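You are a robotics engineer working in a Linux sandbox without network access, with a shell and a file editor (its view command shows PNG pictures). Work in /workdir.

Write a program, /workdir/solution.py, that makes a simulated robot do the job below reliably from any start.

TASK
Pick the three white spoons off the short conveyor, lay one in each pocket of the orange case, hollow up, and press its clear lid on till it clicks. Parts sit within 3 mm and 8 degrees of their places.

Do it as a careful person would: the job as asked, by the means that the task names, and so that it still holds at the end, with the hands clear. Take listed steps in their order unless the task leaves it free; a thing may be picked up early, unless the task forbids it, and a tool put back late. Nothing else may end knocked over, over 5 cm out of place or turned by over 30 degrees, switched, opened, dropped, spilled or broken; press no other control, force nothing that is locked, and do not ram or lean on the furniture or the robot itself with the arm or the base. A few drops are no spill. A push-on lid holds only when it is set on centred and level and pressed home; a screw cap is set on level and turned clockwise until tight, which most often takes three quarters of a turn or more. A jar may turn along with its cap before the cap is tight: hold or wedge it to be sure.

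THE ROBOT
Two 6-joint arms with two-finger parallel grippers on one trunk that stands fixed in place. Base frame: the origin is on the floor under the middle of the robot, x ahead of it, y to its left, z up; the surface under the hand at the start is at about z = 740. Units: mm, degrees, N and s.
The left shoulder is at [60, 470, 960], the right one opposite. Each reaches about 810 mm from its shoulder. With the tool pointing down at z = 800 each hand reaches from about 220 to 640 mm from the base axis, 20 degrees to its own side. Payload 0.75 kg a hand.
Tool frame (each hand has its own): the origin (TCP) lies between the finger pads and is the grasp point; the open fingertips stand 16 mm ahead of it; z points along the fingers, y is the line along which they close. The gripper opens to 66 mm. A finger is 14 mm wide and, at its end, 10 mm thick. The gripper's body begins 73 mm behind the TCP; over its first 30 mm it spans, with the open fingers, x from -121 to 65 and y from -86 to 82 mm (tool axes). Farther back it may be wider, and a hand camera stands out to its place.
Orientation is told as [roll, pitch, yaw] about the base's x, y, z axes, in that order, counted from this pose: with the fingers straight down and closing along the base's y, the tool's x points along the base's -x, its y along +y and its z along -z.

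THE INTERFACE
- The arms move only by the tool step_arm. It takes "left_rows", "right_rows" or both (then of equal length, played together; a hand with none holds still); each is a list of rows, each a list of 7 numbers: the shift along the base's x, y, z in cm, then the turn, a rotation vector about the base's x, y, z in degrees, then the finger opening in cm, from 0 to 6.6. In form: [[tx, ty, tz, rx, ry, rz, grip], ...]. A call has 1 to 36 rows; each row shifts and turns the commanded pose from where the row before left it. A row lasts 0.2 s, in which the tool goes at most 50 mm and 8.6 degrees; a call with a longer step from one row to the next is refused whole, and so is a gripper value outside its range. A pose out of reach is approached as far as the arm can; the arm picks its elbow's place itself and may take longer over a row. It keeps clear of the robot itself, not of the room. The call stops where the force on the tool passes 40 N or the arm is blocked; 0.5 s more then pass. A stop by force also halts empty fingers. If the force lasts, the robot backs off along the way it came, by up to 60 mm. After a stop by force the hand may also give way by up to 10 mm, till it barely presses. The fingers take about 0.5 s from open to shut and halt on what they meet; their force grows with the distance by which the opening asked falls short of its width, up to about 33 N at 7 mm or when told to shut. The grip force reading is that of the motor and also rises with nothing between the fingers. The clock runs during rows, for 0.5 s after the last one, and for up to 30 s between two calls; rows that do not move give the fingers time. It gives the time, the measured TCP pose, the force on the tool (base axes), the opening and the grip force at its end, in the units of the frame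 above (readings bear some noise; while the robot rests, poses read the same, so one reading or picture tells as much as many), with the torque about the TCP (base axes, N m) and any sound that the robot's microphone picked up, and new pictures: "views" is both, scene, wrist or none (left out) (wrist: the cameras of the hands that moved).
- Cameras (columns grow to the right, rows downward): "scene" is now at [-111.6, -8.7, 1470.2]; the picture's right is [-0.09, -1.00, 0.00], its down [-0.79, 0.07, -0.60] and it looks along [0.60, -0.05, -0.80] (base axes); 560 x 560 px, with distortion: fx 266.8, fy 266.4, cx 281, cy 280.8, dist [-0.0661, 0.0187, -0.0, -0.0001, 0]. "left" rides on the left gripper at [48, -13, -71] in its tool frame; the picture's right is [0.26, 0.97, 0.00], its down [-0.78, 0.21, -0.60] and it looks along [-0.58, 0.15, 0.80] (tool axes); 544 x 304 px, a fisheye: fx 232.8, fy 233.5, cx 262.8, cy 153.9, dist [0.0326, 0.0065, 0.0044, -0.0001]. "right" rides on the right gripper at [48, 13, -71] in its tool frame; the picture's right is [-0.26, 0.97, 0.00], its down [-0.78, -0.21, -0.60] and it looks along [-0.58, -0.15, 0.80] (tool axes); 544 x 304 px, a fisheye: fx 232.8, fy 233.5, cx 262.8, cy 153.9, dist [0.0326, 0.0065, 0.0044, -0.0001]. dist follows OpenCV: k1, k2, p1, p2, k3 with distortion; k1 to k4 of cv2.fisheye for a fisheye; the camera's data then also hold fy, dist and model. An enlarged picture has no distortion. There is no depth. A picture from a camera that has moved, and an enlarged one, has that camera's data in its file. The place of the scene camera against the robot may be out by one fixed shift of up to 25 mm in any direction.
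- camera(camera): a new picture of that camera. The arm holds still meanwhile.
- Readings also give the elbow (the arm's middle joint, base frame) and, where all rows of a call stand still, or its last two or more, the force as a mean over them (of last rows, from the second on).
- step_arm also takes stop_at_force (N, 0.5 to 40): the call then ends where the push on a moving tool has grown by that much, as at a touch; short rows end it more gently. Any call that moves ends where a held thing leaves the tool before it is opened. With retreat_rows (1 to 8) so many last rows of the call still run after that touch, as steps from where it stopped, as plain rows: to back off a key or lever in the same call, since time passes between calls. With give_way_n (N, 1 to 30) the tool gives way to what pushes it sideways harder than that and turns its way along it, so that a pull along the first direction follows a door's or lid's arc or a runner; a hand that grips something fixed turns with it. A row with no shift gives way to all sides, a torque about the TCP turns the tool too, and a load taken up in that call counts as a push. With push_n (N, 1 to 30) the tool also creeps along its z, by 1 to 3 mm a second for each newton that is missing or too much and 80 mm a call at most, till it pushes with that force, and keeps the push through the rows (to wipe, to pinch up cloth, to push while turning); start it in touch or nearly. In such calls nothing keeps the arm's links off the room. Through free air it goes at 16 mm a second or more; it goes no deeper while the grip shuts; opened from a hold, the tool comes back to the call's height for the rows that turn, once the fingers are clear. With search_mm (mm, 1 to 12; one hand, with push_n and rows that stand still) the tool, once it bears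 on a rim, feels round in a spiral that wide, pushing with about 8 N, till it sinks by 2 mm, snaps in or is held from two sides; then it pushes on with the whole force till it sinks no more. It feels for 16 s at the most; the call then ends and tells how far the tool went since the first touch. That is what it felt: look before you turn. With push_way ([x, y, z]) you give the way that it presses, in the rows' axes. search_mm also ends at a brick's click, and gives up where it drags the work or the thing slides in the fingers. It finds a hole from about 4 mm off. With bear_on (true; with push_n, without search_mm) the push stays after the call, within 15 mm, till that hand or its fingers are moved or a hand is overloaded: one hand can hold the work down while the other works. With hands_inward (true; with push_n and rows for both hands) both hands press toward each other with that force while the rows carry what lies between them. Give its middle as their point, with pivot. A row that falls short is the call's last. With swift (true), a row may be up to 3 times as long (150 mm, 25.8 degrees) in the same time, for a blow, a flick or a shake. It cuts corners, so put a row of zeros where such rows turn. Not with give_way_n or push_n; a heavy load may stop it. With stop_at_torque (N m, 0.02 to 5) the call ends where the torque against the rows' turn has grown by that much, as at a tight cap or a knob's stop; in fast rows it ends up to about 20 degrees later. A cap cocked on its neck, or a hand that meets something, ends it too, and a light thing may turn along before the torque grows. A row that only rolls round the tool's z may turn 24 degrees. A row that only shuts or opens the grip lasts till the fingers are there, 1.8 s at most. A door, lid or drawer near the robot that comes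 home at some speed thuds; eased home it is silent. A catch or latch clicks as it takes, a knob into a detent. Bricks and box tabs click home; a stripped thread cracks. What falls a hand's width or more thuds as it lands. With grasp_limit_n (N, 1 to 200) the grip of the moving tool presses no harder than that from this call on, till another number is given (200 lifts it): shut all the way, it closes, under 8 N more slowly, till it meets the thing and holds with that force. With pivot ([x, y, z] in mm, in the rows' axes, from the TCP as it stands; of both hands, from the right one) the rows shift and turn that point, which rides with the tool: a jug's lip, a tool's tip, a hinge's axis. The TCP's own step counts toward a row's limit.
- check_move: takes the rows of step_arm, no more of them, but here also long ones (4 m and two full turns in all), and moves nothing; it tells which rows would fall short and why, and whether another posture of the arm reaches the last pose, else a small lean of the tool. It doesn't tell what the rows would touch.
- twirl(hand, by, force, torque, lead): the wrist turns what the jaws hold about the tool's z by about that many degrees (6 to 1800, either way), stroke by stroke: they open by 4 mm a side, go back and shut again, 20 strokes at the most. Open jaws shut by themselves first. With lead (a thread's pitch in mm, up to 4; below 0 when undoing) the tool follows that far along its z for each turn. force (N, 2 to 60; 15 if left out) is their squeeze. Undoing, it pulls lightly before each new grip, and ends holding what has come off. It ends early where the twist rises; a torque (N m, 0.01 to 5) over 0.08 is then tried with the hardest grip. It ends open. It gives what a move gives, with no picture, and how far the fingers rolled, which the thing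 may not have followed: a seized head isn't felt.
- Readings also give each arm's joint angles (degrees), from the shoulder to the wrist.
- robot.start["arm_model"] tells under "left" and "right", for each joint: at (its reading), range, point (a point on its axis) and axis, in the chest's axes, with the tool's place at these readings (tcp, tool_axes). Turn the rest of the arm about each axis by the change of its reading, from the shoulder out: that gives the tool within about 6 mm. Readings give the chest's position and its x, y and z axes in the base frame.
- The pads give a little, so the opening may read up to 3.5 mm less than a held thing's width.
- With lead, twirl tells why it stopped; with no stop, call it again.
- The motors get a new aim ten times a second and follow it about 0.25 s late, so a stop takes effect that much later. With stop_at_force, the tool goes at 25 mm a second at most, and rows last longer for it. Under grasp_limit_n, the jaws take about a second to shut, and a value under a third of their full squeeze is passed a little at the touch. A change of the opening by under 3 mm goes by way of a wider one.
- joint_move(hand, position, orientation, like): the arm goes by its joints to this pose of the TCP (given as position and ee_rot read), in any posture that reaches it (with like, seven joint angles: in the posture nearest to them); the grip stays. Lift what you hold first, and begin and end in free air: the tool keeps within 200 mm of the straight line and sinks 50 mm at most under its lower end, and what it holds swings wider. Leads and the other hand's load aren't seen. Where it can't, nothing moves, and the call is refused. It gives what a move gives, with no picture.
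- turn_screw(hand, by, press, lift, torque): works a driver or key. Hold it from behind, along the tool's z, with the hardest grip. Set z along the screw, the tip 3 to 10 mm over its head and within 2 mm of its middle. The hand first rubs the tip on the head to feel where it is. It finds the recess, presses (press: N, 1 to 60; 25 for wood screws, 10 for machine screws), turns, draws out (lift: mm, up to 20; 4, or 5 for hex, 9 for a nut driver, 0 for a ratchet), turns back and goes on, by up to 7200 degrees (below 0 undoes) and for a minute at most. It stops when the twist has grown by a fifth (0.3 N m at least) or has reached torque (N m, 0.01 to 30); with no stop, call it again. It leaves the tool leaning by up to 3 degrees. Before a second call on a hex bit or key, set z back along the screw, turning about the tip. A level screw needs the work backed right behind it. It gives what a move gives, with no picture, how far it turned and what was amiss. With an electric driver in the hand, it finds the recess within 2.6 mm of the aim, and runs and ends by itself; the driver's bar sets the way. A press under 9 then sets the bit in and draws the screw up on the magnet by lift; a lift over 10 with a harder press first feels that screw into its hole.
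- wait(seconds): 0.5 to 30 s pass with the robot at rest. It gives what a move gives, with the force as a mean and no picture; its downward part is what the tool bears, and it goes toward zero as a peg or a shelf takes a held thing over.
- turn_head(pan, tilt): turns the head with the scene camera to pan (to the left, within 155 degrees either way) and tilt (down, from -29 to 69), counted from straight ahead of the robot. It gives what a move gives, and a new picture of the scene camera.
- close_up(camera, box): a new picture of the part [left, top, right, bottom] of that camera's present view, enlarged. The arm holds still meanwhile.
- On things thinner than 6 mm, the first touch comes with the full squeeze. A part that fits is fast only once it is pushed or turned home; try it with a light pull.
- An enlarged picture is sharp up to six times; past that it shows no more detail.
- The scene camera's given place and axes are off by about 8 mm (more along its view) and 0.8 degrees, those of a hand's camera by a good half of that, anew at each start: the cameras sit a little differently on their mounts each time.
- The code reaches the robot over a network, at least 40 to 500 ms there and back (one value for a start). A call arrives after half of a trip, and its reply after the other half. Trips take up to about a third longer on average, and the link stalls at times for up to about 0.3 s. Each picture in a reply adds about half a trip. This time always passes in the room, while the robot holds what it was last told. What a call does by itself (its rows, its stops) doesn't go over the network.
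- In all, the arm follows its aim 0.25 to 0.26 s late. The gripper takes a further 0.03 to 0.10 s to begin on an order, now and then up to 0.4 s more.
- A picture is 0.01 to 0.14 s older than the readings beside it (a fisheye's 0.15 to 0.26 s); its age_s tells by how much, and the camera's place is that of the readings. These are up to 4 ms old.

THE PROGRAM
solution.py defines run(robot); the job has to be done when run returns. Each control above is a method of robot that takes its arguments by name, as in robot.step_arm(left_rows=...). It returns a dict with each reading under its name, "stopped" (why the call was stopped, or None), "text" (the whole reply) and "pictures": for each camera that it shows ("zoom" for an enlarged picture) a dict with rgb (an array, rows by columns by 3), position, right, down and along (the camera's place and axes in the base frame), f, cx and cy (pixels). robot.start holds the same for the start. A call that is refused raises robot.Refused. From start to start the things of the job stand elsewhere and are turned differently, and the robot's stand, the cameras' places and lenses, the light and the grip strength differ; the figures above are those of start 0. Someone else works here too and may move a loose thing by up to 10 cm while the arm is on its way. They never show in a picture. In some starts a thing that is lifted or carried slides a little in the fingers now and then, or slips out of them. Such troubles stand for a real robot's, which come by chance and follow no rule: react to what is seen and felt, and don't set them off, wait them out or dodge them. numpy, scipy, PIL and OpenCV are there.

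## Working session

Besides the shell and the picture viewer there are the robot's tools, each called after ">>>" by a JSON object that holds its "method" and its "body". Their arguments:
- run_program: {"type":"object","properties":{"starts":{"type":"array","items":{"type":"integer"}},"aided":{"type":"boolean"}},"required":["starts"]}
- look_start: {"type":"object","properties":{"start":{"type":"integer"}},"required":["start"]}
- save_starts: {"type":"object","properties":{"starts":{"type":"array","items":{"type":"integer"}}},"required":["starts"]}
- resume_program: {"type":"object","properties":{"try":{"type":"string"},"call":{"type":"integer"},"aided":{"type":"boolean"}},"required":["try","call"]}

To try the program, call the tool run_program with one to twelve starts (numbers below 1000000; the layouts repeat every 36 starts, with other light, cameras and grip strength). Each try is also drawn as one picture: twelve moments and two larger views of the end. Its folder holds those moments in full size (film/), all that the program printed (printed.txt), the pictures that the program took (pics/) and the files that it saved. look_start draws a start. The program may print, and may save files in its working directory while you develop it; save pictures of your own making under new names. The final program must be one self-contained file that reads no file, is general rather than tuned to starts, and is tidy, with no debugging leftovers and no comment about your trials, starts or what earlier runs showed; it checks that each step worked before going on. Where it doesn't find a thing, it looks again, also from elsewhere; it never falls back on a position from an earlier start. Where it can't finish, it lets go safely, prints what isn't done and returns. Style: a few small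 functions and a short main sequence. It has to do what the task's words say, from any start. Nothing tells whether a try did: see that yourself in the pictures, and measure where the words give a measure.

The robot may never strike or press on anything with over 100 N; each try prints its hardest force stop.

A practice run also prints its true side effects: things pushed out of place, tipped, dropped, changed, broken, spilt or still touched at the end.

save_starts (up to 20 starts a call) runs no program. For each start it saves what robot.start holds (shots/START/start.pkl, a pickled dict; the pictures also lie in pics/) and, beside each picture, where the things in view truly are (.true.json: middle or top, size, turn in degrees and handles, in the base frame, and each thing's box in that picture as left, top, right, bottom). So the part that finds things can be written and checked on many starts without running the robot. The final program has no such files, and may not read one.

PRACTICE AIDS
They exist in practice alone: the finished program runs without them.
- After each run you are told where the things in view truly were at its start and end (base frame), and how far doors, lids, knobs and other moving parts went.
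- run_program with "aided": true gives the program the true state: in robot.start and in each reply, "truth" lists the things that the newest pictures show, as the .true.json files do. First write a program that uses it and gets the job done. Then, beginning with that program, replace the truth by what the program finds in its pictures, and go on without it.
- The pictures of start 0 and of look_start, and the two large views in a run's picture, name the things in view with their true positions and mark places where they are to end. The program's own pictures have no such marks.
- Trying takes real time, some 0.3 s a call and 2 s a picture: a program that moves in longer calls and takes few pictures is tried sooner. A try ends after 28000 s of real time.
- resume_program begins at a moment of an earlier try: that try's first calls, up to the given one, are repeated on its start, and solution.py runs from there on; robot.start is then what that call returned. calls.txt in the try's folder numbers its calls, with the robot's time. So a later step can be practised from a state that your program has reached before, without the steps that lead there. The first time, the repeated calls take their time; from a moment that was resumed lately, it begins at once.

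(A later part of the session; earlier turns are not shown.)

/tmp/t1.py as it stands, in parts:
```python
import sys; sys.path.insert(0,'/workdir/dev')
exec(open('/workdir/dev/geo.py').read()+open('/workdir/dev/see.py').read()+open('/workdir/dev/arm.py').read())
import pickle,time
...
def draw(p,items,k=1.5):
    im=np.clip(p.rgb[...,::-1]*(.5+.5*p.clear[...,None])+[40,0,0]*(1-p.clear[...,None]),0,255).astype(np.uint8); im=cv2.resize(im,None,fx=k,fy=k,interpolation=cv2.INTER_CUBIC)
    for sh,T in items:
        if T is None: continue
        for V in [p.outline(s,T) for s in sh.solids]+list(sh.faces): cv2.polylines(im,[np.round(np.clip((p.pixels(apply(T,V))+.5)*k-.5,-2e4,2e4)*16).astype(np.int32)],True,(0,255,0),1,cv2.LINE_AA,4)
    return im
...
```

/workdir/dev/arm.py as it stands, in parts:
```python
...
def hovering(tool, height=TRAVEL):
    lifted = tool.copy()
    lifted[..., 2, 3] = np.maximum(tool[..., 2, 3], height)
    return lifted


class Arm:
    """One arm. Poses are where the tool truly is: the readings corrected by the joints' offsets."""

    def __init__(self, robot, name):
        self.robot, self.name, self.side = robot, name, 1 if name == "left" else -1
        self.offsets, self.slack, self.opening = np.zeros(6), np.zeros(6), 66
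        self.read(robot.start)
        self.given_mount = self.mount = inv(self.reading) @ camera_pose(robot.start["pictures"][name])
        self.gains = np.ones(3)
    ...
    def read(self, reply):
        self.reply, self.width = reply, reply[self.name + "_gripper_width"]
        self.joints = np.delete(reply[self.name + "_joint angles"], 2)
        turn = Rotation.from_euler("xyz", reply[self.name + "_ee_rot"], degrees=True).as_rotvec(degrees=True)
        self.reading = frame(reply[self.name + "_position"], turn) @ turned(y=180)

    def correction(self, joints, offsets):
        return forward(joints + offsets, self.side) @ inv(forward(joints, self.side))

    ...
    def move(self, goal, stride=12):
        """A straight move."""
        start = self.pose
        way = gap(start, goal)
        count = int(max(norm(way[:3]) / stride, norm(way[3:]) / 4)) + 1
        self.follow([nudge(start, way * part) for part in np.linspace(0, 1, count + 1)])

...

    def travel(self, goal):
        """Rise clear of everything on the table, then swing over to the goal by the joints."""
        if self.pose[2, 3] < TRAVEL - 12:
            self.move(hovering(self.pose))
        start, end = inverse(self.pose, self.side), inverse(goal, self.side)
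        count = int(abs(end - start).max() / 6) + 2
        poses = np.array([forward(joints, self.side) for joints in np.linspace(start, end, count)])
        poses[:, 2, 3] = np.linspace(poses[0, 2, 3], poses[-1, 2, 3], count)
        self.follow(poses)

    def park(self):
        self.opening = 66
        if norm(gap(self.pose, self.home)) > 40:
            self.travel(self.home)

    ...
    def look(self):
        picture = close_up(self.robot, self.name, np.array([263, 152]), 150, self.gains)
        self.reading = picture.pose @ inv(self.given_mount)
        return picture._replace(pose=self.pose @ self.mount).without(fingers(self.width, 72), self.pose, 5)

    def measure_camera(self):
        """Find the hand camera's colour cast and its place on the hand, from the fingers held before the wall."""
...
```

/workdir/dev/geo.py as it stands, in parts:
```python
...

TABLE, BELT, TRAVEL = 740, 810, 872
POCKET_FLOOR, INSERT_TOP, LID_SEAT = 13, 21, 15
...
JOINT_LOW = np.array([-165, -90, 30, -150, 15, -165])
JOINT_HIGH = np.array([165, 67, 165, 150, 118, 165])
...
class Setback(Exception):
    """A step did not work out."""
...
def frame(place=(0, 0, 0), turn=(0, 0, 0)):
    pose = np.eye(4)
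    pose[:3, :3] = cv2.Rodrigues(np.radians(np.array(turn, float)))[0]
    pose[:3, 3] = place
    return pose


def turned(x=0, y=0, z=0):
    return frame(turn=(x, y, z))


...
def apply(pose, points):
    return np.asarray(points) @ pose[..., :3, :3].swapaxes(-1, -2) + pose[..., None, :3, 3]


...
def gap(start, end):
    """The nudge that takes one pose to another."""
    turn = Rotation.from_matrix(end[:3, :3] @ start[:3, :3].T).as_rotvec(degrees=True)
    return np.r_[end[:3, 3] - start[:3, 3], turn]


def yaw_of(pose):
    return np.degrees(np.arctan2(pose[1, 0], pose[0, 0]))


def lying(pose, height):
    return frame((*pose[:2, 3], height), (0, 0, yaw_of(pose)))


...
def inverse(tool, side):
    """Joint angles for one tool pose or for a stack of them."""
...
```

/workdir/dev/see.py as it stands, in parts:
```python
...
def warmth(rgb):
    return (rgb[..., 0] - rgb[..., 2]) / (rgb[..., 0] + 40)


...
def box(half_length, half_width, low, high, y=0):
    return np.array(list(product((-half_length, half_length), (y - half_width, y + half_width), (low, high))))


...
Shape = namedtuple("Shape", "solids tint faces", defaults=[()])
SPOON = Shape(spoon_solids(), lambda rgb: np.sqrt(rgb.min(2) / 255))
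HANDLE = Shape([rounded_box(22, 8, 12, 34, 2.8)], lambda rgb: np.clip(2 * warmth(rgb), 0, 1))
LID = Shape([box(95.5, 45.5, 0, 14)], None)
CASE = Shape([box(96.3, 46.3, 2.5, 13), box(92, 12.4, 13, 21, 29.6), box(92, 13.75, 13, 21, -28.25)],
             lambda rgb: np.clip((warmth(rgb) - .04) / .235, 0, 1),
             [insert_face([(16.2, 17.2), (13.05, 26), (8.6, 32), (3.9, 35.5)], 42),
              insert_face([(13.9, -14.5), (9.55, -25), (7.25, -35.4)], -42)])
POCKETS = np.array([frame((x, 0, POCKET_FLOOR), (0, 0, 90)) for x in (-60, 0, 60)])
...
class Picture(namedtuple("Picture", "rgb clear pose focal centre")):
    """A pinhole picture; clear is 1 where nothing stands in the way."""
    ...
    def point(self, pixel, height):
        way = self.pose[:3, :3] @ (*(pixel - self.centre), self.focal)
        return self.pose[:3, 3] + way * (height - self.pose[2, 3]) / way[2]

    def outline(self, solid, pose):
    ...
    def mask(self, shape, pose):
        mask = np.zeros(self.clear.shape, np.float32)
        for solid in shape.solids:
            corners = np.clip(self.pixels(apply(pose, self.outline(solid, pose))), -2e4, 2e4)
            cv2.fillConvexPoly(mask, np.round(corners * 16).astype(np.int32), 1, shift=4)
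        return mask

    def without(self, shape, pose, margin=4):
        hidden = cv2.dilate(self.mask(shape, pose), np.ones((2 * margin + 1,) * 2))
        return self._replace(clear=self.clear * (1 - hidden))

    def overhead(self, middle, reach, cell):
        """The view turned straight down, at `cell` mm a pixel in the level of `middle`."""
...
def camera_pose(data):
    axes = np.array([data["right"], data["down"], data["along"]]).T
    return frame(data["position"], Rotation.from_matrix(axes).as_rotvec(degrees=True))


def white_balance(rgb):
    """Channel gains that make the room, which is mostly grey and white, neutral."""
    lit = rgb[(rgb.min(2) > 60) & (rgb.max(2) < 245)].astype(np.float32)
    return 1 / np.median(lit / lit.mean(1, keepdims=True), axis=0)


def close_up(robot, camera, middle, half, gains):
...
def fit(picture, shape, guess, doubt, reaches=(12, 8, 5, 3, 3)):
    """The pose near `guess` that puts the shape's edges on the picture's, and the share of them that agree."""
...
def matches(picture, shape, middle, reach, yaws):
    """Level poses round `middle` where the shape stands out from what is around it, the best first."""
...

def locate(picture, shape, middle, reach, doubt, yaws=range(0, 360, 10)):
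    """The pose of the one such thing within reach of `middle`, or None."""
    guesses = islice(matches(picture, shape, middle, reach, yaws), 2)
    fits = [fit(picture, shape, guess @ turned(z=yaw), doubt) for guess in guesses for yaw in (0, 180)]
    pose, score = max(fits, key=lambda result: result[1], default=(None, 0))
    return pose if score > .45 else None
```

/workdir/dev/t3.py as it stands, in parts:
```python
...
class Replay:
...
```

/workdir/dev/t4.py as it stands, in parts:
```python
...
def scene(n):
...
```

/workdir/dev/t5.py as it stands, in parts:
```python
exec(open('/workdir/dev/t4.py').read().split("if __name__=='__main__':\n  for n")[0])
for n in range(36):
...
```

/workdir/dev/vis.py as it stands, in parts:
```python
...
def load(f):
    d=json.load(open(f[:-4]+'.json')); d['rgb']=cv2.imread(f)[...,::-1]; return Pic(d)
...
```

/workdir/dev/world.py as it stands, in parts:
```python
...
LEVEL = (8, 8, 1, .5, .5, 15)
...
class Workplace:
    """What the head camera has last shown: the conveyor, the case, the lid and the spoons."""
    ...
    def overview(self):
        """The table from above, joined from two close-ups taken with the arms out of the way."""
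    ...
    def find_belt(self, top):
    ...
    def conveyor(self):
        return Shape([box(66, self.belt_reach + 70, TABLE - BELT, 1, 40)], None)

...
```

View /workdir/pics/m.png

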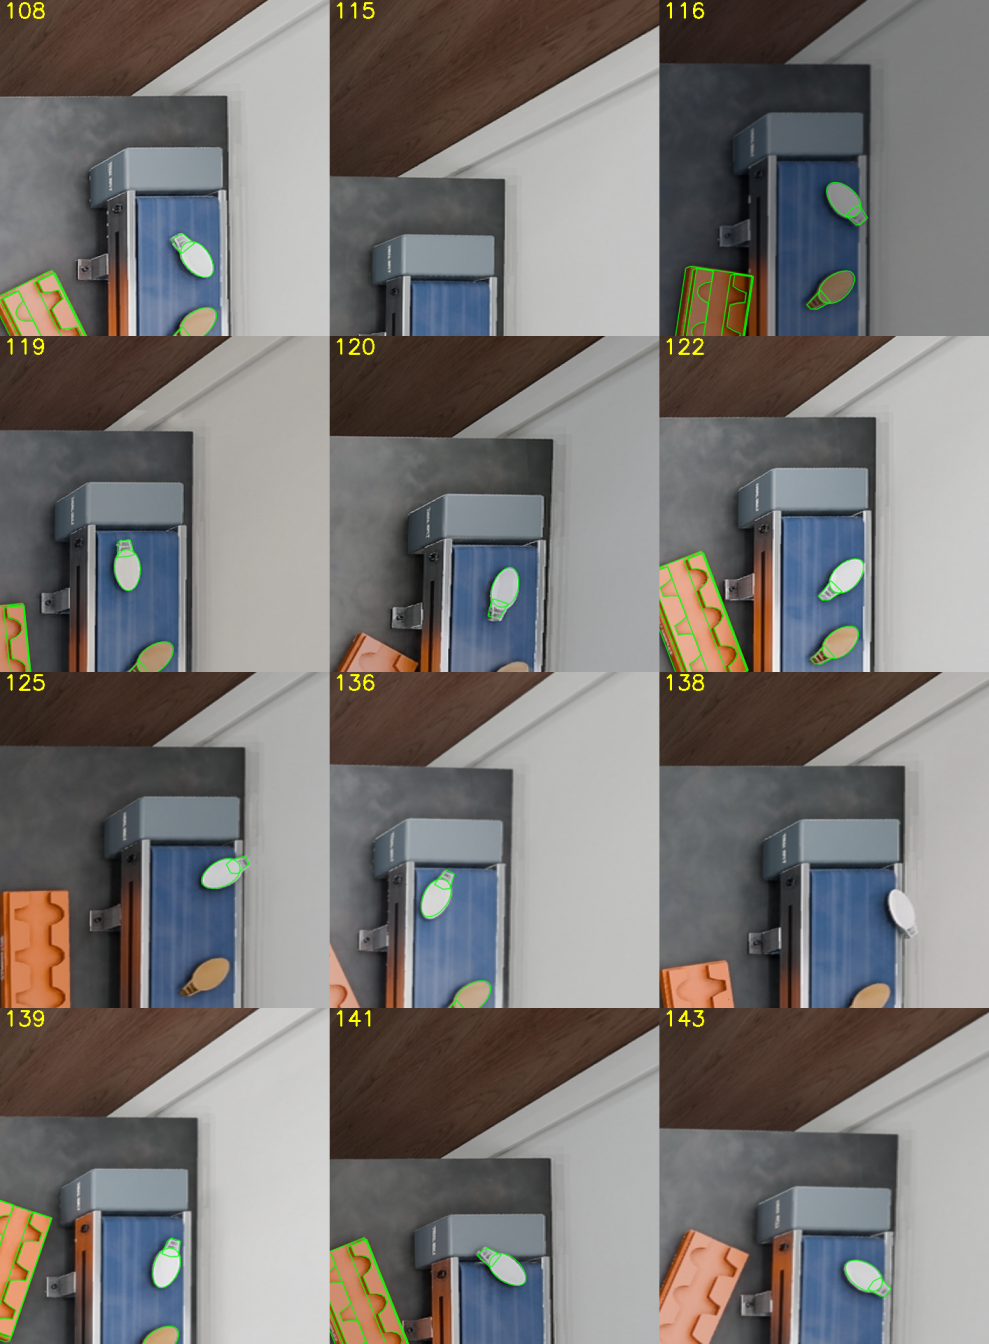

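```bash
cd /workdir; cat > dev/t8.py <<'E'
exec(open('/workdir/dev/t3.py').read().split("if __name__=='__main__':\n    print(layout")[0])
tops={}
for f in sorted(glob.glob(f'/workdir/runs/020_start*'))+glob.glob('/workdir/runs/019_start*'):
    L=pickle.load(open(f+'/log.pkl','rb')); robot=Replay(L)
    arms=[Arm(robot,'left'),Arm(robot,'right')]
    if '019' in f:
        for a in arms: a.measure_camera(); a.park()
    place=Workplace(robot,arms)
    top=place.overview(); place.find_belt(top)
    tr={}
    for _,_,r in L:
        for t in r.get('truth',[]):
            if 'yaw' in t: tr[t['name'],tuple(np.round(np.array(t['centre'])/9))]=t
    tops[f.split('start')[1]]=(tuple(top),list(tr.values()))
    beside=top.without(place.conveyor(),place.belt)
    g=next(matches(beside,CASE,(380,0,TABLE),(170,470),range(0,180,10)))
    for d in (LEVEL,(8,8,15,.5,.5,15)):
        fs=[fit(beside,CASE,g@turned(z=y),d) for y in(0,180)]; print(f[-3:],[(round(s,2),round(T[2,3])) for T,s in fs],end=' | ')
    T=max(fs,key=lambda f:f[1])[0]; C=[t for t in tr.values() if t['name']=='spoon case'][0]; C=frame((*C['centre'][:2],740),(0,0,C['yaw']))
    top=top._replace(pose=frame((C-T)[:3,3])@top.pose)
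    blue=(warmth(top.rgb[...,::-1])>.17); rows=np.where(blue.sum(1)>90)[0]; prof=blue[rows].mean(0); cols=np.where(prof>.5)[0]
    sc=[t['centre'] for t in tr.values() if 'scorched' in t['name']]; cx=round(sc[0][0]/50)*50
    print([round(top.point(np.array([c,600]),810)[0]-cx) for c in cols[[0,-1]]])
pickle.dump(tops,open('/workdir/dev/tops.pkl','wb'))
cv2.imwrite('/workdir/pics/m.png',np.hstack([cv2.resize(draw(Picture(*tops[k][0]),[],1)[a:a+300,200:500],None,fx=2,fy=2,interpolation=cv2.INTER_CUBIC) for k,a in(('108',400),('1',400),('138',250))]))
E
OMP_NUM_THREADS=1 python3 dev/t8.py
```

```text
108 [(np.float32(0.48), 740), (np.float32(0.44), 740)] | 108 [(np.float32(0.85), 756), (np.float32(0.62), 762)] | [-62, 50]
115 [(np.float32(0.8), 740), (np.float32(0.57), 740)] | 115 [(np.float32(0.92), 733), (np.float32(0.65), 735)] | [-63, 45]
116 [(np.float32(0.8), 740), (np.float32(0.6), 740)] | 116 [(np.float32(0.87), 750), (np.float32(0.65), 752)] | [-62, 47]
119 [(np.float32(0.46), 740), (np.float32(0.58), 740)] | 119 [(np.float32(0.66), 757), (np.float32(0.85), 757)] | [-64, 45]
120 [(np.float32(0.33), 740), (np.float32(0.35), 740)] | 120 [(np.float32(0.84), 772), (np.float32(0.66), 774)] | [-65, 44]
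122 [(np.float32(0.46), 740), (np.float32(0.73), 740)] | 122 [(np.float32(0.62), 753), (np.float32(0.83), 750)] | [-64, 45]
125 [(np.float32(0.38), 740), (np.float32(0.45), 740)] | 125 [(np.float32(0.64), 769), (np.float32(0.68), 757)] | [-62, 49]
136 [(np.float32(0.36), 740), (np.float32(0.42), 740)] | 136 [(np.float32(0.71), 764), (np.float32(0.85), 763)] | [-66, 42]
138 [(np.float32(0.3), 740), (np.float32(0.4), 740)] | 138 [(np.float32(0.76), 765), (np.float32(0.64), 773)] | [-61, 50]
139 [(np.float32(0.66), 740), (np.float32(0.45), 740)] | 139 [(np.float32(0.82), 752), (np.float32(0.69), 753)] | [-66, 43]
141 [(np.float32(0.36), 740), (np.float32(0.64), 740)] | 141 [(np.float32(0.67), 759), (np.float32(0.8), 753)] | [-60, 52]
143 [(np.float32(0.45), 740), (np.float32(0.34), 740)] | 143 [(np.float32(0.83), 762), (np.float32(0.7), 762)] | [-71, 37]
rt9 [(np.float32(0.45), 740), (np.float32(0.57), 740)] | rt9 [(np.float32(0.69), 759), (np.float32(0.82), 758)] | [-64, 42]
rt1 [(np.float32(0.71), 740), (np.float32(0.55), 740)] | rt1 [(np.float32(0.89), 750), (np.float32(0.7), 750)] | [-64, 45]
```

View /workdir/pics/m.png

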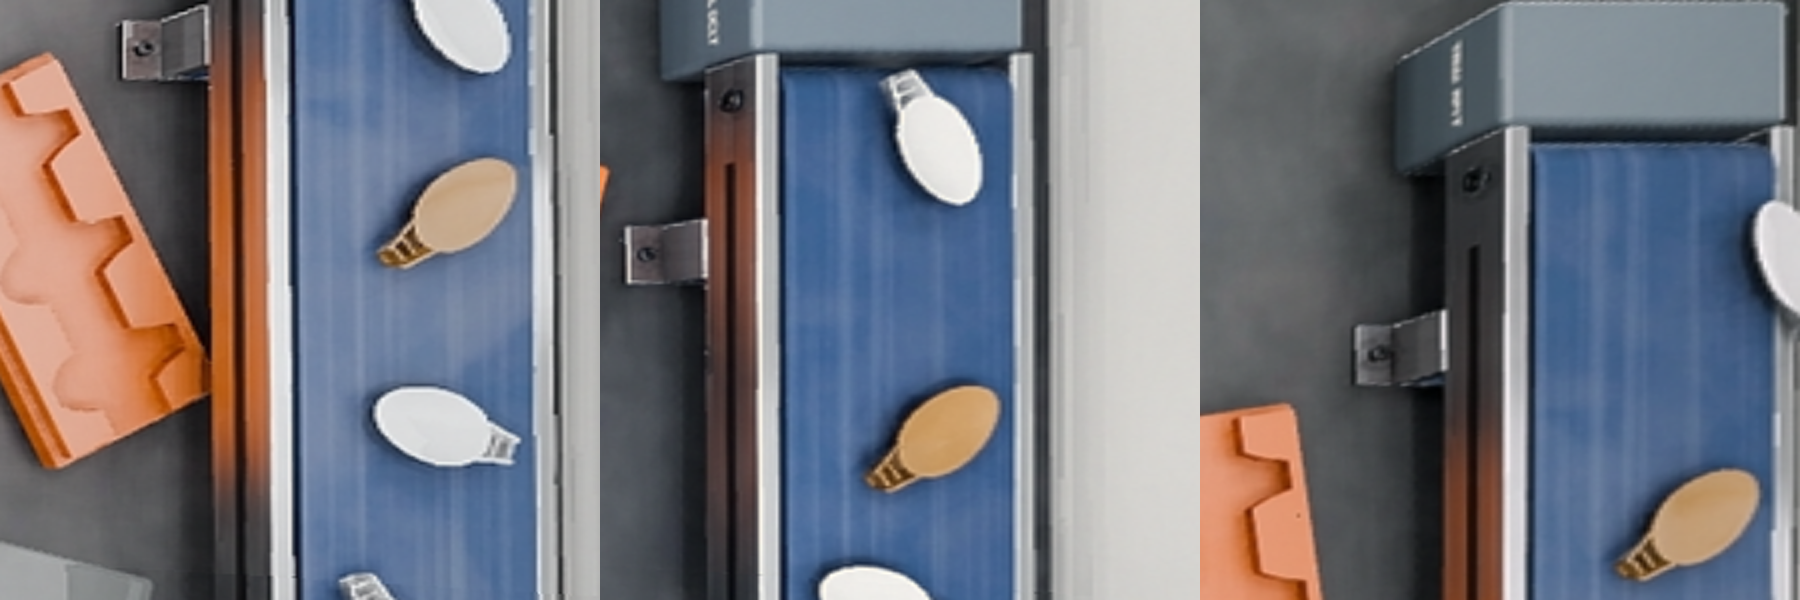

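```bash
cd /workdir; python3 - <<'E'
p='dev/see.py'; s=open(p).read()
s=s.replace("""        way = self.pose[:3, :3] @ (*(pixel - self.centre), self.focal)
        return self.pose[:3, 3] + way * (height - self.pose[2, 3]) / way[2]
""","""        way = np.insert(pixel - self.centre, 2, self.focal, -1) @ self.pose[:3, :3].T
        return self.pose[:3, 3] + way * (height - self.pose[2, 3]) / way[..., 2:]
""")
s=s[:s.index("def locate(")]+'''def locate(picture, shape, middle, reach, doubt, yaws, flips=(0,)):
    """The pose of the one such thing within reach of `middle`, or None."""
    guesses = islice(matches(picture, shape, middle, reach, yaws), 2)
    fits = [fit(picture, shape, guess @ turned(z=flip), doubt) for guess in guesses for flip in flips]
    pose, score = max(fits, key=lambda result: result[1], default=(None, 0))
    return pose if score > .45 else None


'''
open(p,'w').write(s)
p='dev/arm.py'; s=open(p).read()
s=s.replace('''class Arm:''','''def overlook(tool, height=TRAVEL):
    """The tool drawn back along its fingers to the height, where its camera sees what they point at."""
    backed = tool.copy()
    backed[..., :3, 3] += tool[..., :3, 2] * np.maximum(height - tool[..., 2:3, 3], 0) / tool[..., 2:3, 2]
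    return backed


class Arm:''')
s=s.replace('''    def travel(self, goal):
        """Rise clear of everything on the table, then swing over to the goal by the joints."""
        if self.pose[2, 3] < TRAVEL - 12:
            self.move(hovering(self.pose))
''','''    def travel(self, goal, height=TRAVEL):
        """Rise clear of everything on the table, then swing over to the goal by the joints."""
        if self.pose[2, 3] < height - 12:
            self.move(hovering(self.pose, height))
''')
open(p,'w').write(s)
E
cat > dev/world.py <<'E'
# ---------------------------------------------------------------- the workplace

LEVEL, LOOSE, ROUGH = (8, 8, 1, .5, .5, 15), (8, 8, 4, 1.5, 1.5, 15), (20, 20, 20, 1, 1, 15)
HAND = np.array([(x, y * s, z) for s in (-1, 1) for x, y, z in (
    (68, 25, -60), (65, 50, -75), (30, 86, -73), (-30, 86, -73), (-75, 50, -78), (-121, 45, -88), (-121, 45, -150))])
HALF_TURN, FULL_TURN = range(0, 180, 10), range(0, 360, 10)


def is_white(picture, spoon):
    bowl = picture.mask(Shape(SPOON.solids[:1], None), spoon) * picture.clear > 0
    return bowl.any() and np.median(warmth(picture.rgb[bowl])) < .15


class Workplace:
    """Where the conveyor, the case, the lid and the loose white spoons were last seen, and what is done."""

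    def __init__(self, robot):
        self.robot, self.arms = robot, [Arm(robot, "left"), Arm(robot, "right")]
        self.head = robot.turn_head(pan=0, tilt=50)["pictures"]["scene"]
        self.gains, self.head_fix = white_balance(self.head["rgb"]), np.eye(4)
        self.belt = self.conveyor = self.bare_belt = self.case = self.lid = None
        self.spoons, self.filled, self.closed, self.calibrated = [], set(), False, False

    def overview(self):
        """The table from above, joined from two close-ups taken with the arms out of the way."""
        for arm in self.arms:
            arm.park()
        head = Picture(None, None, camera_pose(self.head), self.head["f"], np.array([self.head["cx"], self.head["cy"]]))
        halves = []
        for y in (-250, 250):
            corners = head.pixels(apply(frame((430, y, TABLE)), box(215, 280, 0, 60)))
            picture = close_up(self.robot, "scene", corners.mean(0), np.ptp(corners, axis=0).max() / 2, self.gains)
            halves.append(picture._replace(pose=self.head_fix @ picture.pose).overhead((480, 0, 780), (310, 600), 1))
        right, left = halves
        top = right._replace(rgb=np.where(left.clear[..., None] > 0, left.rgb, right.rgb),
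                             clear=np.maximum(left.clear, right.clear))
        self.find_belt(top)
        return top

    def find_belt(self, top):
        blue = np.uint8((warmth(top.rgb[..., ::-1]) > .17) & (top.clear > 0))
        _, labels = cv2.connectedComponents(cv2.morphologyEx(blue, cv2.MORPH_OPEN, np.ones((7, 7))))
        pixels = np.argwhere(labels == 1 + np.bincount(labels.ravel(), minlength=2)[1:].argmax())[:, ::-1]
        if len(pixels) < 15000:
            raise Setback("the conveyor is not to be seen")
        self.bare_belt = top.point(pixels, BELT)
        low, high = np.percentile(self.bare_belt, (1, 99), axis=0)
        self.belt = frame(((low + high) / 2)) @ frame((0, 0, TABLE - BELT))
        self.conveyor = Shape([box(67, (high[1] - low[1]) / 2 + 55, 0, BELT - TABLE + 8, 25)], None)

    def overhang(self, pose):
        """How far the case or the lid reaches under the conveyor's near rail."""
        return apply(pose, CASE.solids[0])[:, 0].max() - apply(self.belt, self.conveyor.solids[0])[:, 0].min()

    def relief(self, with_lid=True):
        """A function that gives the height of the furniture and the things under any points."""
        def cells(points):
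            return np.clip((points[..., :2] + (0, 800)) / 2, 0, (499, 799)).astype(np.int32)

        table, feet, wall = box(235, 600, -1, 0, -150), box(100, 300, 0, 3), box(200, 900, 0, 2000) + (385, 0, 0)
        solids = [apply(self.belt, solid) for solid in (table, feet, self.conveyor.solids[0], wall)]
        solids.append(box(192, 800, 0, PLATFORM))
        things = [(CASE, self.case), (LID, self.lid if with_lid else None), *((SPOON, pose) for pose in self.spoons)]
        solids += [apply(pose, solid) for shape, pose in things if pose is not None for solid in shape.solids]
        heights = np.zeros((800, 500), np.float32)
        for solid in sorted(solids, key=lambda solid: solid[:, 2].max()):
            cv2.fillConvexPoly(heights, cv2.convexHull(cells(solid)), float(solid[:, 2].max()))
        heights[tuple(cells(self.bare_belt).T[::-1])] = BELT
        return lambda points: heights[tuple(np.moveaxis(cells(points), -1, 0)[::-1])]

    def find_case(self, picture, doubt=LEVEL):
        beside = picture.without(self.conveyor, self.belt, 0)
        return locate(beside, CASE, (380, 0, TABLE), (170, 470), doubt, HALF_TURN, (0, 180))

    def find_lid(self, picture):
        beside = picture.without(self.conveyor, self.belt)
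        lid = locate(beside, HANDLE, (380, 0, TABLE), (170, 500), LEVEL, HALF_TURN)
        if lid is not None and self.case is not None and (abs((inv(self.case) @ lid)[:2, 3]) < (110, 70)).all():
            return locate(beside, HANDLE, lying(lid, TABLE + LID_SEAT)[:3, 3], 30, LEVEL, HALF_TURN)
        return lid

    def find_spoons(self, picture):
        """Add the white spoons that lie on the belt, the table, the case or the lid, but not in a filled pocket."""
        ground = self.relief()
        for guess in islice(matches(picture, SPOON, (self.belt[0, 3] - 60, 0, 780), (230, 520), FULL_TURN), 30):
            known = self.spoons + [self.case @ POCKETS[k] for k in self.filled]
            pixel = picture.pixels(apply(guess, [(0, 0, 8)]))[0]
            places = [picture.point(pixel, height + 8) - (0, 0, 8) for height in (BELT, TABLE + POCKET_FLOOR, TABLE)]
            places = [frame(place, (0, 0, yaw_of(guess))) for place in places if place[2] - 2 < ground(place) < PLATFORM]
            if len(known) < 3 and places and is_white(picture, places[0]):
                starts = places[0], places[0] @ frame((10, 0, 0), (0, 0, 180))
                pose, score = max((fit(picture, SPOON, start, LEVEL, (6, 4, 3, 2)) for start in starts), key=lambda r: r[1])
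                if score > .6 and all(norm(gap(pose, other)[:3]) > 20 for other in known):
                    self.spoons.append(pose)

    def survey(self):
        top = self.overview()
        self.spoons, self.case = [], self.find_case(top)
        self.lid = self.find_lid(top)
        if self.case is not None:
            self.filled = {k for k in self.filled if is_white(top, self.case @ POCKETS[k])}
            self.find_spoons(top)

    def search(self):
        """Look over the table with the hand cameras for what the head camera has missed."""
        for arm in self.arms:
            for y in (330, 110):
                arm.travel(viewpoints(arm, (self.belt[0, 3] - 40, y * arm.side, 780), self.relief(), 1)[0])
                picture = arm.look()
                self.case = self.find_case(picture, LOOSE) if self.case is None else self.case
                self.lid = self.find_lid(picture) if self.lid is None else self.lid
                if self.case is not None:
                    self.find_spoons(picture)
            arm.park()


def strain(arm, tools, ground, height=TRAVEL):
    """How awkward each tool pose and the way to it are: infinite if out of reach or too near something."""
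    joints = inverse(np.stack([tools, hovering(tools, height), overlook(tools, height)]), arm.side) - arm.offsets
    room = np.minimum(joints - JOINT_LOW, JOINT_HIGH - joints).min((0, -1))
    cost = np.full(room.shape, np.inf)
    body = apply(tools[room > 0], HAND)
    clearance = (body[..., 2] - ground(body)).min(-1)
    cost[room > 0] = np.where(clearance > 7, 2 * np.exp(-room[room > 0] / 4) + 3 * np.exp(-abs(clearance) / 10), np.inf)
    return cost


def viewpoints(arm, target, ground, count):
    """Tool poses, near the target and well apart, from which the hand camera looks at it."""
    angles = product(range(0, 360, 20), range(180, 110, -12), range(0, 360, 20))
    bearings = np.array([frame(target, (0, 0, a)) @ turned(y=b) @ turned(z=c) for a, b, c in angles])
    for distance in range(220, 600, 40):
        tools = bearings @ frame((0, .15 * distance, -distance)) @ inv(arm.mount)
        tools = tools[(tools[:, 2, 3] > TRAVEL) & (tools[:, 2, 2] < -.8)]
        tools = tools[strain(arm, tools, ground) < .5]
        if len(tools) > 40:
            wrists, chosen = inverse(tools, arm.side)[:, 3:], [np.argmin(tools[:, 2, 2])]
            while len(chosen) < count:
                chosen.append(norm(wrists[:, None] - wrists[chosen], axis=2).min(1).argmax())
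            return tools[sorted(chosen, key=lambda k: wrists[k, 2])]
    raise Setback(f"the {arm.name} camera cannot be brought to bear")


def case_views(place, arm, case):
    """Joint readings, the case as seen from each by the uncorrected arm, and how far off it was."""
    views = []
    for tool in viewpoints(arm, case[:3, 3], place.relief(), 5):
        arm.travel(tool)
        picture = arm.look()
        seen = locate(picture, CASE, case[:3, 3], 80, (20, 20, 15, 4, 4, 8), yaw_of(case) + np.arange(-10, 11, 5))
        if seen is not None:
            views.append((arm, arm.joints, seen, norm(gap(seen, picture.pose)[:3])))
    arm.park()
    if len(views) < 3:
        raise Setback(f"the {arm.name} camera does not show the case")
    return views


def calibrate(place):
    """Find both arms' joint offsets and the head camera's true place from views of the case."""
    for arm in place.arms:
        if arm.mount is arm.given_mount:
            arm.measure_camera()
            arm.park()
    before = place.find_case(place.overview(), ROUGH)
    if before is None:
        raise Setback("the case is not to be seen")
    views = [view for arm in place.arms for view in case_views(place, arm, before)]

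    def misses(unknown):
        case, offsets = frame((*unknown[:2], TABLE), (0, 0, unknown[2])), dict(zip(place.arms, unknown[3:].reshape(2, 6)))
        gaps = [gap(case, arm.correction(joints, offsets[arm]) @ seen) / (1, 1, 1, .4, .4, .4) * 210 / distance
                for arm, joints, seen, distance in views]
        return np.r_[np.ravel(gaps), unknown[3:] / np.tile((2, .4, .4, 3, 3, 3), 2)]

    solved = least_squares(misses, np.r_[before[:2, 3], yaw_of(before), np.zeros(12)], loss="soft_l1")
    after = place.find_case(place.overview(), ROUGH)
    if after is None or norm(gap(before, after)) > 12 or np.percentile(abs(solved.fun), 92) > 3:
        raise Setback("the views of the case do not agree")
    for arm, offsets in zip(place.arms, solved.x[3:].reshape(2, 6)):
        arm.offsets = offsets
    place.head_fix, place.calibrated = frame((*solved.x[:2], TABLE), (0, 0, solved.x[2])) @ inv(after), True


E
sed -i 's/^TABLE, BELT, TRAVEL = 740, 810, 872/TABLE, BELT, PLATFORM, TRAVEL = 740, 810, 840, 872/' dev/geo.py
cat > dev/t7.py <<'E'
exec(open('/workdir/dev/t3.py').read().split("if __name__=='__main__':\n    print(layout")[0])
out=[]
def truths(L):
    tr={}
    for _,_,r in L:
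        for t in r.get('truth',[]):
            if 'yaw' in t: tr[t['name'],tuple(np.round(np.array(t['centre'])/9))]=t
    return list(tr.values())
def world(f):
    L=pickle.load(open(f+'/log.pkl','rb')); robot=Replay(L); tr=truths(L)
    place=Workplace(robot); seen=place.find_case(place.overview(),ROUGH)
    C=[t for t in tr if t['name']=='spoon case'][0]; C=frame((*C['centre'][:2],740),(0,0,C['yaw']))
    place.head_fix=C@inv(seen); robot.i-=2
    t0=time.time(); place.survey(); t0=time.time()-t0; robot.i-=2; top=place.overview()
    return place,top,tr,t0
if __name__=='__main__':
  for f in sorted(glob.glob(f'/workdir/runs/{sys.argv[1]}_start*')):
    place,top,tr,t0=world(f)
    o=[]; things=[(CASE,place.case),(HANDLE,place.lid)]+[(SPOON,T) for T in place.spoons]
    for sh,T in things:
        if T is None: o.append(None); continue
        t=min(tr,key=lambda t:norm(t['centre'][:2]-T[:2,3])); o.append(t['name'][5:9]+str((T[:2,3]-t['centre'][:2]).round().astype(int).tolist()+[round((yaw_of(T)-t['yaw']+180)%360-180)]))
    print(f[-3:],*o,place.belt[:2,3].round(),round(place.overhang(place.case)),round(place.overhang(place.lid)),round(t0,1))
    im=draw(top,things,1)[150:1050,40:520]; cv2.putText(im,f[-3:],(5,25),0,1,(0,255,255),2); out.append(im)
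  cv2.imwrite('/workdir/pics/m.png',cv2.resize(np.vstack([np.hstack(out[i:i+6]) for i in range(0,12,6)]),None,fx=.66,fy=.66,interpolation=cv2.INTER_AREA))
E
OMP_NUM_THREADS=1 python3 dev/t7.py 020
```

```text
108  cas[0, 0, 0] lid[0, 2, -179] spoo[-1, 1, 0] spoo[0, -1, 1] spoo[-1, 2, 0] [543.   2.] 25 -9 3.5
115  cas[0, 0, 0] lid[1, 2, 3] spoo[-1, -2, 0] spoo[-2, 0, 0] spoo[-1, 2, 0] [492. -96.] 23 -15 3.9
116  cas[0, 0, 0] lid[3, 1, 1] spoo[0, 1, 0] spoo[2, 2, 0] spoo[-1, 2, 2] [493.  55.] 25 -4 3.7
119  cas[0, 0, 0] lid[0, 2, 180] spoo[-2, -2, 0] spoo[-2, 1, 1] spoo[-3, 2, -1] [491.   4.] -25 31 3.0
120  cas[0, 0, 0] lid[-2, 6, -179] spoo[-4, 0, 0] spoo[-2, -1, 0] spoo[-6, 4, -1] [489. -46.] 21 20 3.1
122  cas[0, 0, 0] lid[-1, 5, 178] spoo[-3, 4, 0] spoo[-1, 1, 0] spoo[-2, 2, 0] [491.   4.] 14 9 3.5
125  cas[0, 0, 0] lid[-2, 5, -180] spoo[-7, 2, -1] spoo[-6, 4, 1] spoo[-6, -4, 0] [537.  52.] -46 6 3.3
136  cas[0, 0, 0] lid[-1, 2, -180] spoo[-4, 0, 0] spoo[-2, -2, 0] spoo[-5, 2, 0] [489.   3.] 11 13 3.9
138  cas[0, 0, 0] lid[-1, 3, 3] spoo[-3, 0, 0] spoo[-3, 1, 0] [540.   2.] -25 -17 6.9
139  cas[0, 0, 0] lid[1, 6, 180] spoo[-3, 8, 0] spoo[-6, 2, 0] spoo[-4, 5, 1] [489.   8.] -12 30 4.9
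141  cas[0, 0, 0] lid[0, 4, 180] spoo[-2, 3, 0] spoo[-2, 4, -1] spoo[-3, 0, 6] [541. -98.] -5 34 4.9
143  cas[0, 0, 0] lid[-3, 6, 179] spoo[-6, 1, 0] spoo[-8, 5, -1] spoo[-5, -2, -1] [536. -44.] -7 22 4.6
```

```bash
cd /workdir; grep -o "heard[^,]*" -r runs/01[4-8]*/printed.txt | sort | uniq -c | head; python3 - <<'E'
import pickle,glob
for f in sorted(glob.glob('runs/01[0-8]*/log.pkl')):
    try: L=pickle.load(open(f,'rb'))
    except Exception as e: continue
    for x in L:
        r=[y for y in x if isinstance(y,dict) and 'text' in y]
        if r and r[0].get('heard'): print(f,repr(r[0]['heard']),x[0],{k:v for k,v in x[1].items() if 'rows' not in k} if x[1] is not r[0] else '')
E
cat > dev/job.py <<'E'
# ---------------------------------------------------------------- choosing what to move, with which hand, to where

def pinches(point, depth, leans, rolls=(0,)):
    """Tool poses that pinch a thing across at a point with the fingertips `depth` below it, and a cost for each."""
    poses, costs = [], []
    for lean, flip, roll in product(leans, (0, 180), rolls):
        ahead = (depth - 5 * abs(np.sin(np.radians(lean)))) / np.cos(np.radians(lean)) - 17.3
        poses.append(frame(point, (roll, 0, 0)) @ turned(z=flip) @ turned(y=180 + lean) @ frame((-3, 0, ahead)))
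        costs.append(((lean - 5) / 35) ** 2 + (roll / 3) ** 2)
    return np.array(poses), np.array(costs)


Part = namedtuple("Part", "name shape grasps grasp_costs opening width squeeze footprint carry_height play")
A_SPOON = Part("spoon", SPOON, *pinches((3.5, 0, 7.6), 5.6, range(-30, 41, 10), (0, -4, 4, -8, 8)),
               48, 33, 9, (42, 32), TRAVEL, (4, 1, 3, 3, 6, 3))
THE_LID = Part("lid", HANDLE, *pinches((0, 0, 27), 9, range(-20, 21, 10)),
               32, 16, 200, (108, 58), 900, (4, .5, 3, .3, 3, .3))


def free_spots(place, part, ground):
    """Places between the arms where the part would lie on bare belt or table."""
    xs, ys = (np.linspace(-half, half, half // 6 + 1) for half in part.footprint)
    choices = product(place.belt[0, 3] + np.arange(-200, 30, 12), range(-200, 201, 15), range(0, 360, 15))
    spots = np.array([frame((x, y, 0), (0, 0, yaw)) for x, y, yaw in choices])
    heights = ground(apply(spots, list(product(xs, ys, [0]))))
    spots[:, 2, 3] = heights[:, 0]
    spots = spots[(heights == TABLE).all(1) | (heights == BELT).all(1)]
    return np.random.default_rng(0).permutation(spots)[:500]


def plan(place, part, sources, goals):
    """The easiest arm, source, grasp and goal. In place of a goal's number comes a free spot if no grasp suits both."""
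    ground = place.relief(with_lid=part is not THE_LID)

    def costs(poses):
        tools = np.array(poses)[:, None] @ part.grasps
        return np.array([strain(arm, tools, ground, part.carry_height) for arm in place.arms]) + part.grasp_costs / 2

    def carrying(ends):
        changes = np.array(sources)[:, None] - ends
        return (norm(changes[..., 0], axis=-1) / 10 + norm(changes[..., 3], axis=-1) / 1500)[..., None]

    at_source, at_goal = costs(sources)[:, :, None], costs(goals)[:, None]
    total, spots = at_source + at_goal + carrying(goals), []
    if total.min() > 2.5 and len(spots := free_spots(place, part, ground)):
        at_spot = costs(spots)
        onward = (at_spot[:, :, None] + at_goal).min((0, 2, 3))
        total = np.concatenate([total, at_source + (at_spot + onward[:, None] + 1.5)[:, None] + carrying(spots)], 2)
    if not np.isfinite(total.min()):
        raise Setback(f"no hand reaches the {part.name} and its place")
    arm, source, goal, grasp = np.unravel_index(total.argmin(), total.shape)
    return place.arms[arm], sources[source], part.grasps[grasp], goal if goal < len(goals) else spots[goal - len(goals)]


E
cat > dev/t9.py <<'E'
exec(open('/workdir/dev/t4.py').read().split("if __name__=='__main__':\n  for n")[0])
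src=open('/workdir/dev/job.py').read().replace("    arm, source, goal, grasp = np.unravel","    globals()['COST']=total.min()\n    arm, source, goal, grasp = np.unravel"); exec(src)
def scene2(n):
    p=scene(n); cx=p.belt[0,3]; ys=[T[1,3] for T in p.scorched]; sc=[T for T in p.scorched if abs(yaw_of(T)-38)<3][0]; cy=round((sc[1,3]-95)/50)*50
    if len(p.scorched)<2: p.scorched.append(frame((cx,cy-200,810),(0,0,-160)))
    p.belt=frame((cx-9,cy,TABLE)); p.conveyor=Shape([box(67,325,0,78,25)],None); p.spoons=list(p.white); p.filled=set()
    return p
def bare(p):
    g=np.array([(x,y,810) for x in np.arange(-54,55,1.)+p.belt[0,3] for y in np.arange(-270,271,1.)+p.belt[1,3]])
    for T in p.spoons+p.scorched:
        q=apply(inv(T),g); g=g[((q[:,0]/38)**2+(q[:,1]/20)**2>1)|(abs(q[:,2])>5)]
    p.bare_belt=g
def desc(part,G):
    k=[i for i,g in enumerate(part.grasps) if g is G or np.allclose(g,G)][0]; z=G[:3,2]; x=G[:3,0]
    return f"lean{np.degrees(np.arcsin(x[2])):.0f}"+(f" roll{np.degrees(np.arcsin(G[2,1])):.0f}" if abs(G[2,1])>.01 else '')
f=lambda T:(int(T[0,3]),int(T[1,3]),int(T[2,3]),int(yaw_of(T)))
if __name__=='__main__':
 for n in map(int,sys.argv[1:]) if len(sys.argv)>1 else range(36):
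    p=scene2(n); o=[]; t0=time.time()
    for k in range(12):
        bare(p); free=[k for k in range(3) if k not in p.filled]
        try:
          if free:
            a,S,G,g=plan(p,A_SPOON,p.spoons,p.case@POCKETS[free]); p.spoons=[T for T in p.spoons if T is not S]
            if np.ndim(g): p.spoons.append(g); o.append(f'{a.name[0]} {desc(A_SPOON,G)} {COST:.1f} {f(S)}->{f(g)}')
            else: p.filled.add(free[g]); o.append(f'{a.name[0]} {desc(A_SPOON,G)} {COST:.1f}')
          else:
            a,S,G,g=plan(p,THE_LID,[p.lid],p.case@SEATS if 'SEATS' in globals() else p.case@np.array([frame((0,0,15),(0,0,y)) for y in(0,180)]))
            o.append(f'LID {a.name[0]} {desc(THE_LID,G)} {COST:.1f}'+(f'{f(S)}->{f(g)}' if np.ndim(g) else ''))
            if np.ndim(g): p.lid=g
            else: break
        except Setback as e: o.append('FAIL '+str(e)+str([f(T) for T in p.spoons])); break
    print(n,' | '.join(o),[len(viewpoints(a,p.case[:3,3],p.relief(),5)) for a in p.arms],round(time.time()-t0))
E
OMP_NUM_THREADS=1 python3 dev/t9.py
```

```text
      1 runs/014_start1/printed.txt:heard': 'snap'}
runs/014_start1/log.pkl 'snap' step_arm {}
0 l lean-0 0.5 | r lean20 0.9 | l lean30 1.0 | FAIL no hand reaches the lid and its place[] [5, 5] 3
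1 r lean-0 0.3 | l lean-0 0.4 | r lean-10 0.9 | LID r lean-10 0.7 [5, 5] 1
2 l lean-0 0.3 | l lean40 1.3 | r lean30 roll4 5.9 (542, -93, 810, -66)->(521, 10, 810, -90) | l lean30 1.3 | LID r lean-0 2.3(403, -108, 740, -90)->(365, -95, 740, -90) | LID l lean20 0.9 [5, 5] 4
3 l lean-0 0.3 | l lean20 0.5 | l lean30 2.4 (554, 24, 810, 163)->(389, 25, 740, 180) | l lean-0 0.4 | LID r lean10 1.8(373, -141, 740, 90)->(365, -50, 740, 90) | LID l lean10 0.4 [5, 5] 4
4 l lean-0 0.3 | r lean-0 0.3 | r lean-20 1.3 | LID r lean-10 0.9 [5, 5] 1
5 l lean-0 0.4 | r lean20 0.6 | l lean40 roll4 5.7 (548, -34, 810, 175)->(533, 115, 810, 180) | l lean10 0.2 | LID r lean20 1.0 [5, 5] 2
6 l lean-0 0.1 | l lean20 0.6 | r lean10 2.0 (506, -109, 810, -11)->(291, 25, 740, 90) | l lean-0 0.4 | LID r lean-0 1.8(356, -82, 740, -103)->(327, -35, 740, -90) | LID l lean10 0.3 [5, 5] 4
7 r lean-0 0.4 | r lean-0 0.5 | l lean10 2.1 (500, 72, 810, -169)->(327, 55, 740, -90) | r lean20 0.5 | LID r lean10 0.4 [5, 5] 3
8 l lean-0 0.3 | r lean20 0.9 | l lean30 3.1 (494, 42, 810, -117)->(303, 100, 740, -105) | l lean-10 0.4 | LID r lean10 2.9(349, -132, 740, 104)->(315, -125, 740, 90) | LID l lean20 1.4 [5, 5] 4Traceback (most recent call last):
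  File "/workdir/dev/t9.py", line 33, in <module>
    print(n,' | '.join(o),[len(viewpoints(a,p.case[:3,3],p.relief(),5)) for a in p.arms],round(time.time()-t0))
                               ~~~~~~~~~~^^^^^^^^^^^^^^^^^^^^^^^^^^^^^
  File "<string>", line 155, in viewpoints
Setback: the right camera cannot be brought to bear
```

```bash
cd /workdir; sed -i 's/9, range(-20, 21, 10))/9, range(-30, 31, 10))/' dev/job.py; sed -i 's/range(180, 110, -12)/range(180, 105, -10)/; s/range(220, 600, 40)/range(220, 800, 40)/; s/tools\[:, 2, 2\] < -.8/tools[:, 2, 2] < -.75/' dev/world.py; OMP_NUM_THREADS=1 python3 dev/t9.py 0 $(seq 9 35); cat > /tmp/v.py <<'E'
exec(open('/workdir/dev/t9.py').read().split("if __name__=='__main__':\n for n")[0])
for n in(9,23,1,7):
    p=scene2(n); bare(p)
    for a in p.arms:
        v=viewpoints(a,p.case[:3,3],p.relief(),5); print(n,a.name,round(norm((v[0]@a.mount)[:3,3]-p.case[:3,3])),inverse(v,a.side).round().astype(int).tolist())
E
python3 /tmp/v.py
```

```text
0 l lean-0 0.5 | r lean20 0.9 | l lean30 1.0 | FAIL no hand reaches the lid and its place[] [5, 5] 3
9 left 222 [[40, -6, 142, -40, 28, -157], [49, 16, 117, -37, 69, -78], [25, 12, 114, 1, 71, 0], [3, -10, 151, 66, 28, 61], [18, -2, 132, 12, 34, 146]]Traceback (most recent call last):
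  File "/workdir/dev/t9.py", line 33, in <module>
    print(n,' | '.join(o),[len(viewpoints(a,p.case[:3,3],p.relief(),5)) for a in p.arms],round(time.time()-t0))
                               ~~~~~~~~~~^^^^^^^^^^^^^^^^^^^^^^^^^^^^^
  File "<string>", line 155, in viewpoints
Setback: the right camera cannot be brought to bear
Traceback (most recent call last):
  File "/tmp/v.py", line 5, in <module>
    v=viewpoints(a,p.case[:3,3],p.relief(),5); print(n,a.name,round(norm((v[0]@a.mount)[:3,3]-p.case[:3,3])),inverse(v,a.side).round().astype(int).tolist())
  File "<string>", line 155, in viewpoints
Setback: the right camera cannot be brought to bear
```

```bash
cd /workdir; cat > /tmp/v.py <<'E'
exec(open('/workdir/dev/t9.py').read().split("if __name__=='__main__':\n for n")[0])
p=scene2(9); bare(p); arm=p.arms[1]; target=p.case[:3,3]; ground=p.relief()
angles = list(product(range(0, 360, 20), range(180, 105, -10), range(0, 360, 20)))
bearings = np.array([frame(target, (0, 0, a)) @ turned(y=b) @ turned(z=c) for a, b, c in angles])
for distance in range(220, 800, 40):
    tools = bearings @ frame((0, .15 * distance, -distance)) @ inv(arm.mount)
    a=(tools[:, 2, 3] > TRAVEL); b=(tools[:, 2, 2] < -.75); s=strain(arm, tools, ground) < .5
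    print(distance,(a&s).sum(),(a&b&s).sum(),[angles[i] for i in np.where(a&s)[0]][:8])
p=scene2(0); bare(p); p.spoons=[]; ground=p.relief(False)
for a in p.arms:
    for T in(p.lid,p.case@frame((0,0,15))): print(a.name,strain(a,T@THE_LID.grasps,ground,900))
print(len(free_spots(p,THE_LID,ground)))
E
python3 /tmp/v.py
```

```text
220 0 0 []
260 0 0 []
300 13 0 [(40, 150, 200), (40, 140, 180), (40, 130, 160), (60, 150, 220), (60, 140, 200), (60, 140, 220), (60, 130, 180), (80, 150, 260)]
340 47 9 [(20, 140, 180), (20, 130, 160), (40, 150, 200), (40, 140, 180), (40, 130, 160), (40, 120, 140), (40, 110, 100), (60, 160, 240)]
380 88 20 [(20, 150, 200), (20, 140, 180), (20, 140, 220), (20, 130, 160), (20, 120, 140), (20, 120, 160), (40, 150, 200), (40, 150, 240)]
420 119 27 [(20, 150, 200), (20, 140, 180), (20, 140, 220), (20, 130, 160), (20, 130, 200), (20, 120, 140), (20, 120, 160), (20, 110, 140)]
460 139 31 [(20, 150, 200), (20, 140, 180), (20, 140, 220), (20, 140, 240), (20, 130, 160), (20, 130, 200), (20, 130, 220), (20, 120, 140)]
500 155 33 [(20, 150, 200), (20, 140, 180), (20, 140, 220), (20, 140, 240), (20, 130, 160), (20, 130, 200), (20, 130, 220), (20, 120, 140)]
540 169 34 [(20, 150, 200), (20, 140, 180), (20, 140, 220), (20, 140, 240), (20, 130, 160), (20, 130, 200), (20, 130, 220), (20, 130, 240)]
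580 182 35 [(20, 150, 200), (20, 140, 180), (20, 140, 220), (20, 140, 240), (20, 130, 160), (20, 130, 200), (20, 130, 220), (20, 130, 240)]
620 190 34 [(20, 140, 180), (20, 140, 220), (20, 130, 160), (20, 130, 200), (20, 130, 220), (20, 130, 240), (20, 120, 140), (20, 120, 160)]
660 195 34 [(20, 140, 180), (20, 140, 220), (20, 130, 160), (20, 130, 200), (20, 130, 220), (20, 130, 240), (20, 120, 140), (20, 120, 160)]
700 188 33 [(20, 140, 180), (20, 140, 220), (20, 130, 160), (20, 130, 200), (20, 130, 220), (20, 130, 240), (20, 120, 140), (20, 120, 160)]
740 178 32 [(20, 130, 160), (20, 130, 220), (20, 120, 140), (20, 120, 160), (20, 120, 200), (20, 120, 220), (20, 110, 140), (20, 110, 180)]
780 172 32 [(20, 130, 220), (20, 120, 160), (20, 120, 200), (20, 120, 220), (20, 110, 140), (20, 110, 180), (40, 150, 200), (40, 150, 260)]
left [inf inf inf inf inf inf inf inf inf inf inf inf inf inf]
left [ inf 0.64  inf 0.03  inf 0.06 1.36 0.05 0.72  inf 0.22  inf 0.77  inf]
right [ inf 0.36 0.41 0.15 0.19 0.09 0.09 0.15 0.1  0.3  0.17  inf 0.4   inf]
right [inf inf inf inf inf inf inf inf inf inf inf inf inf inf]
20
```

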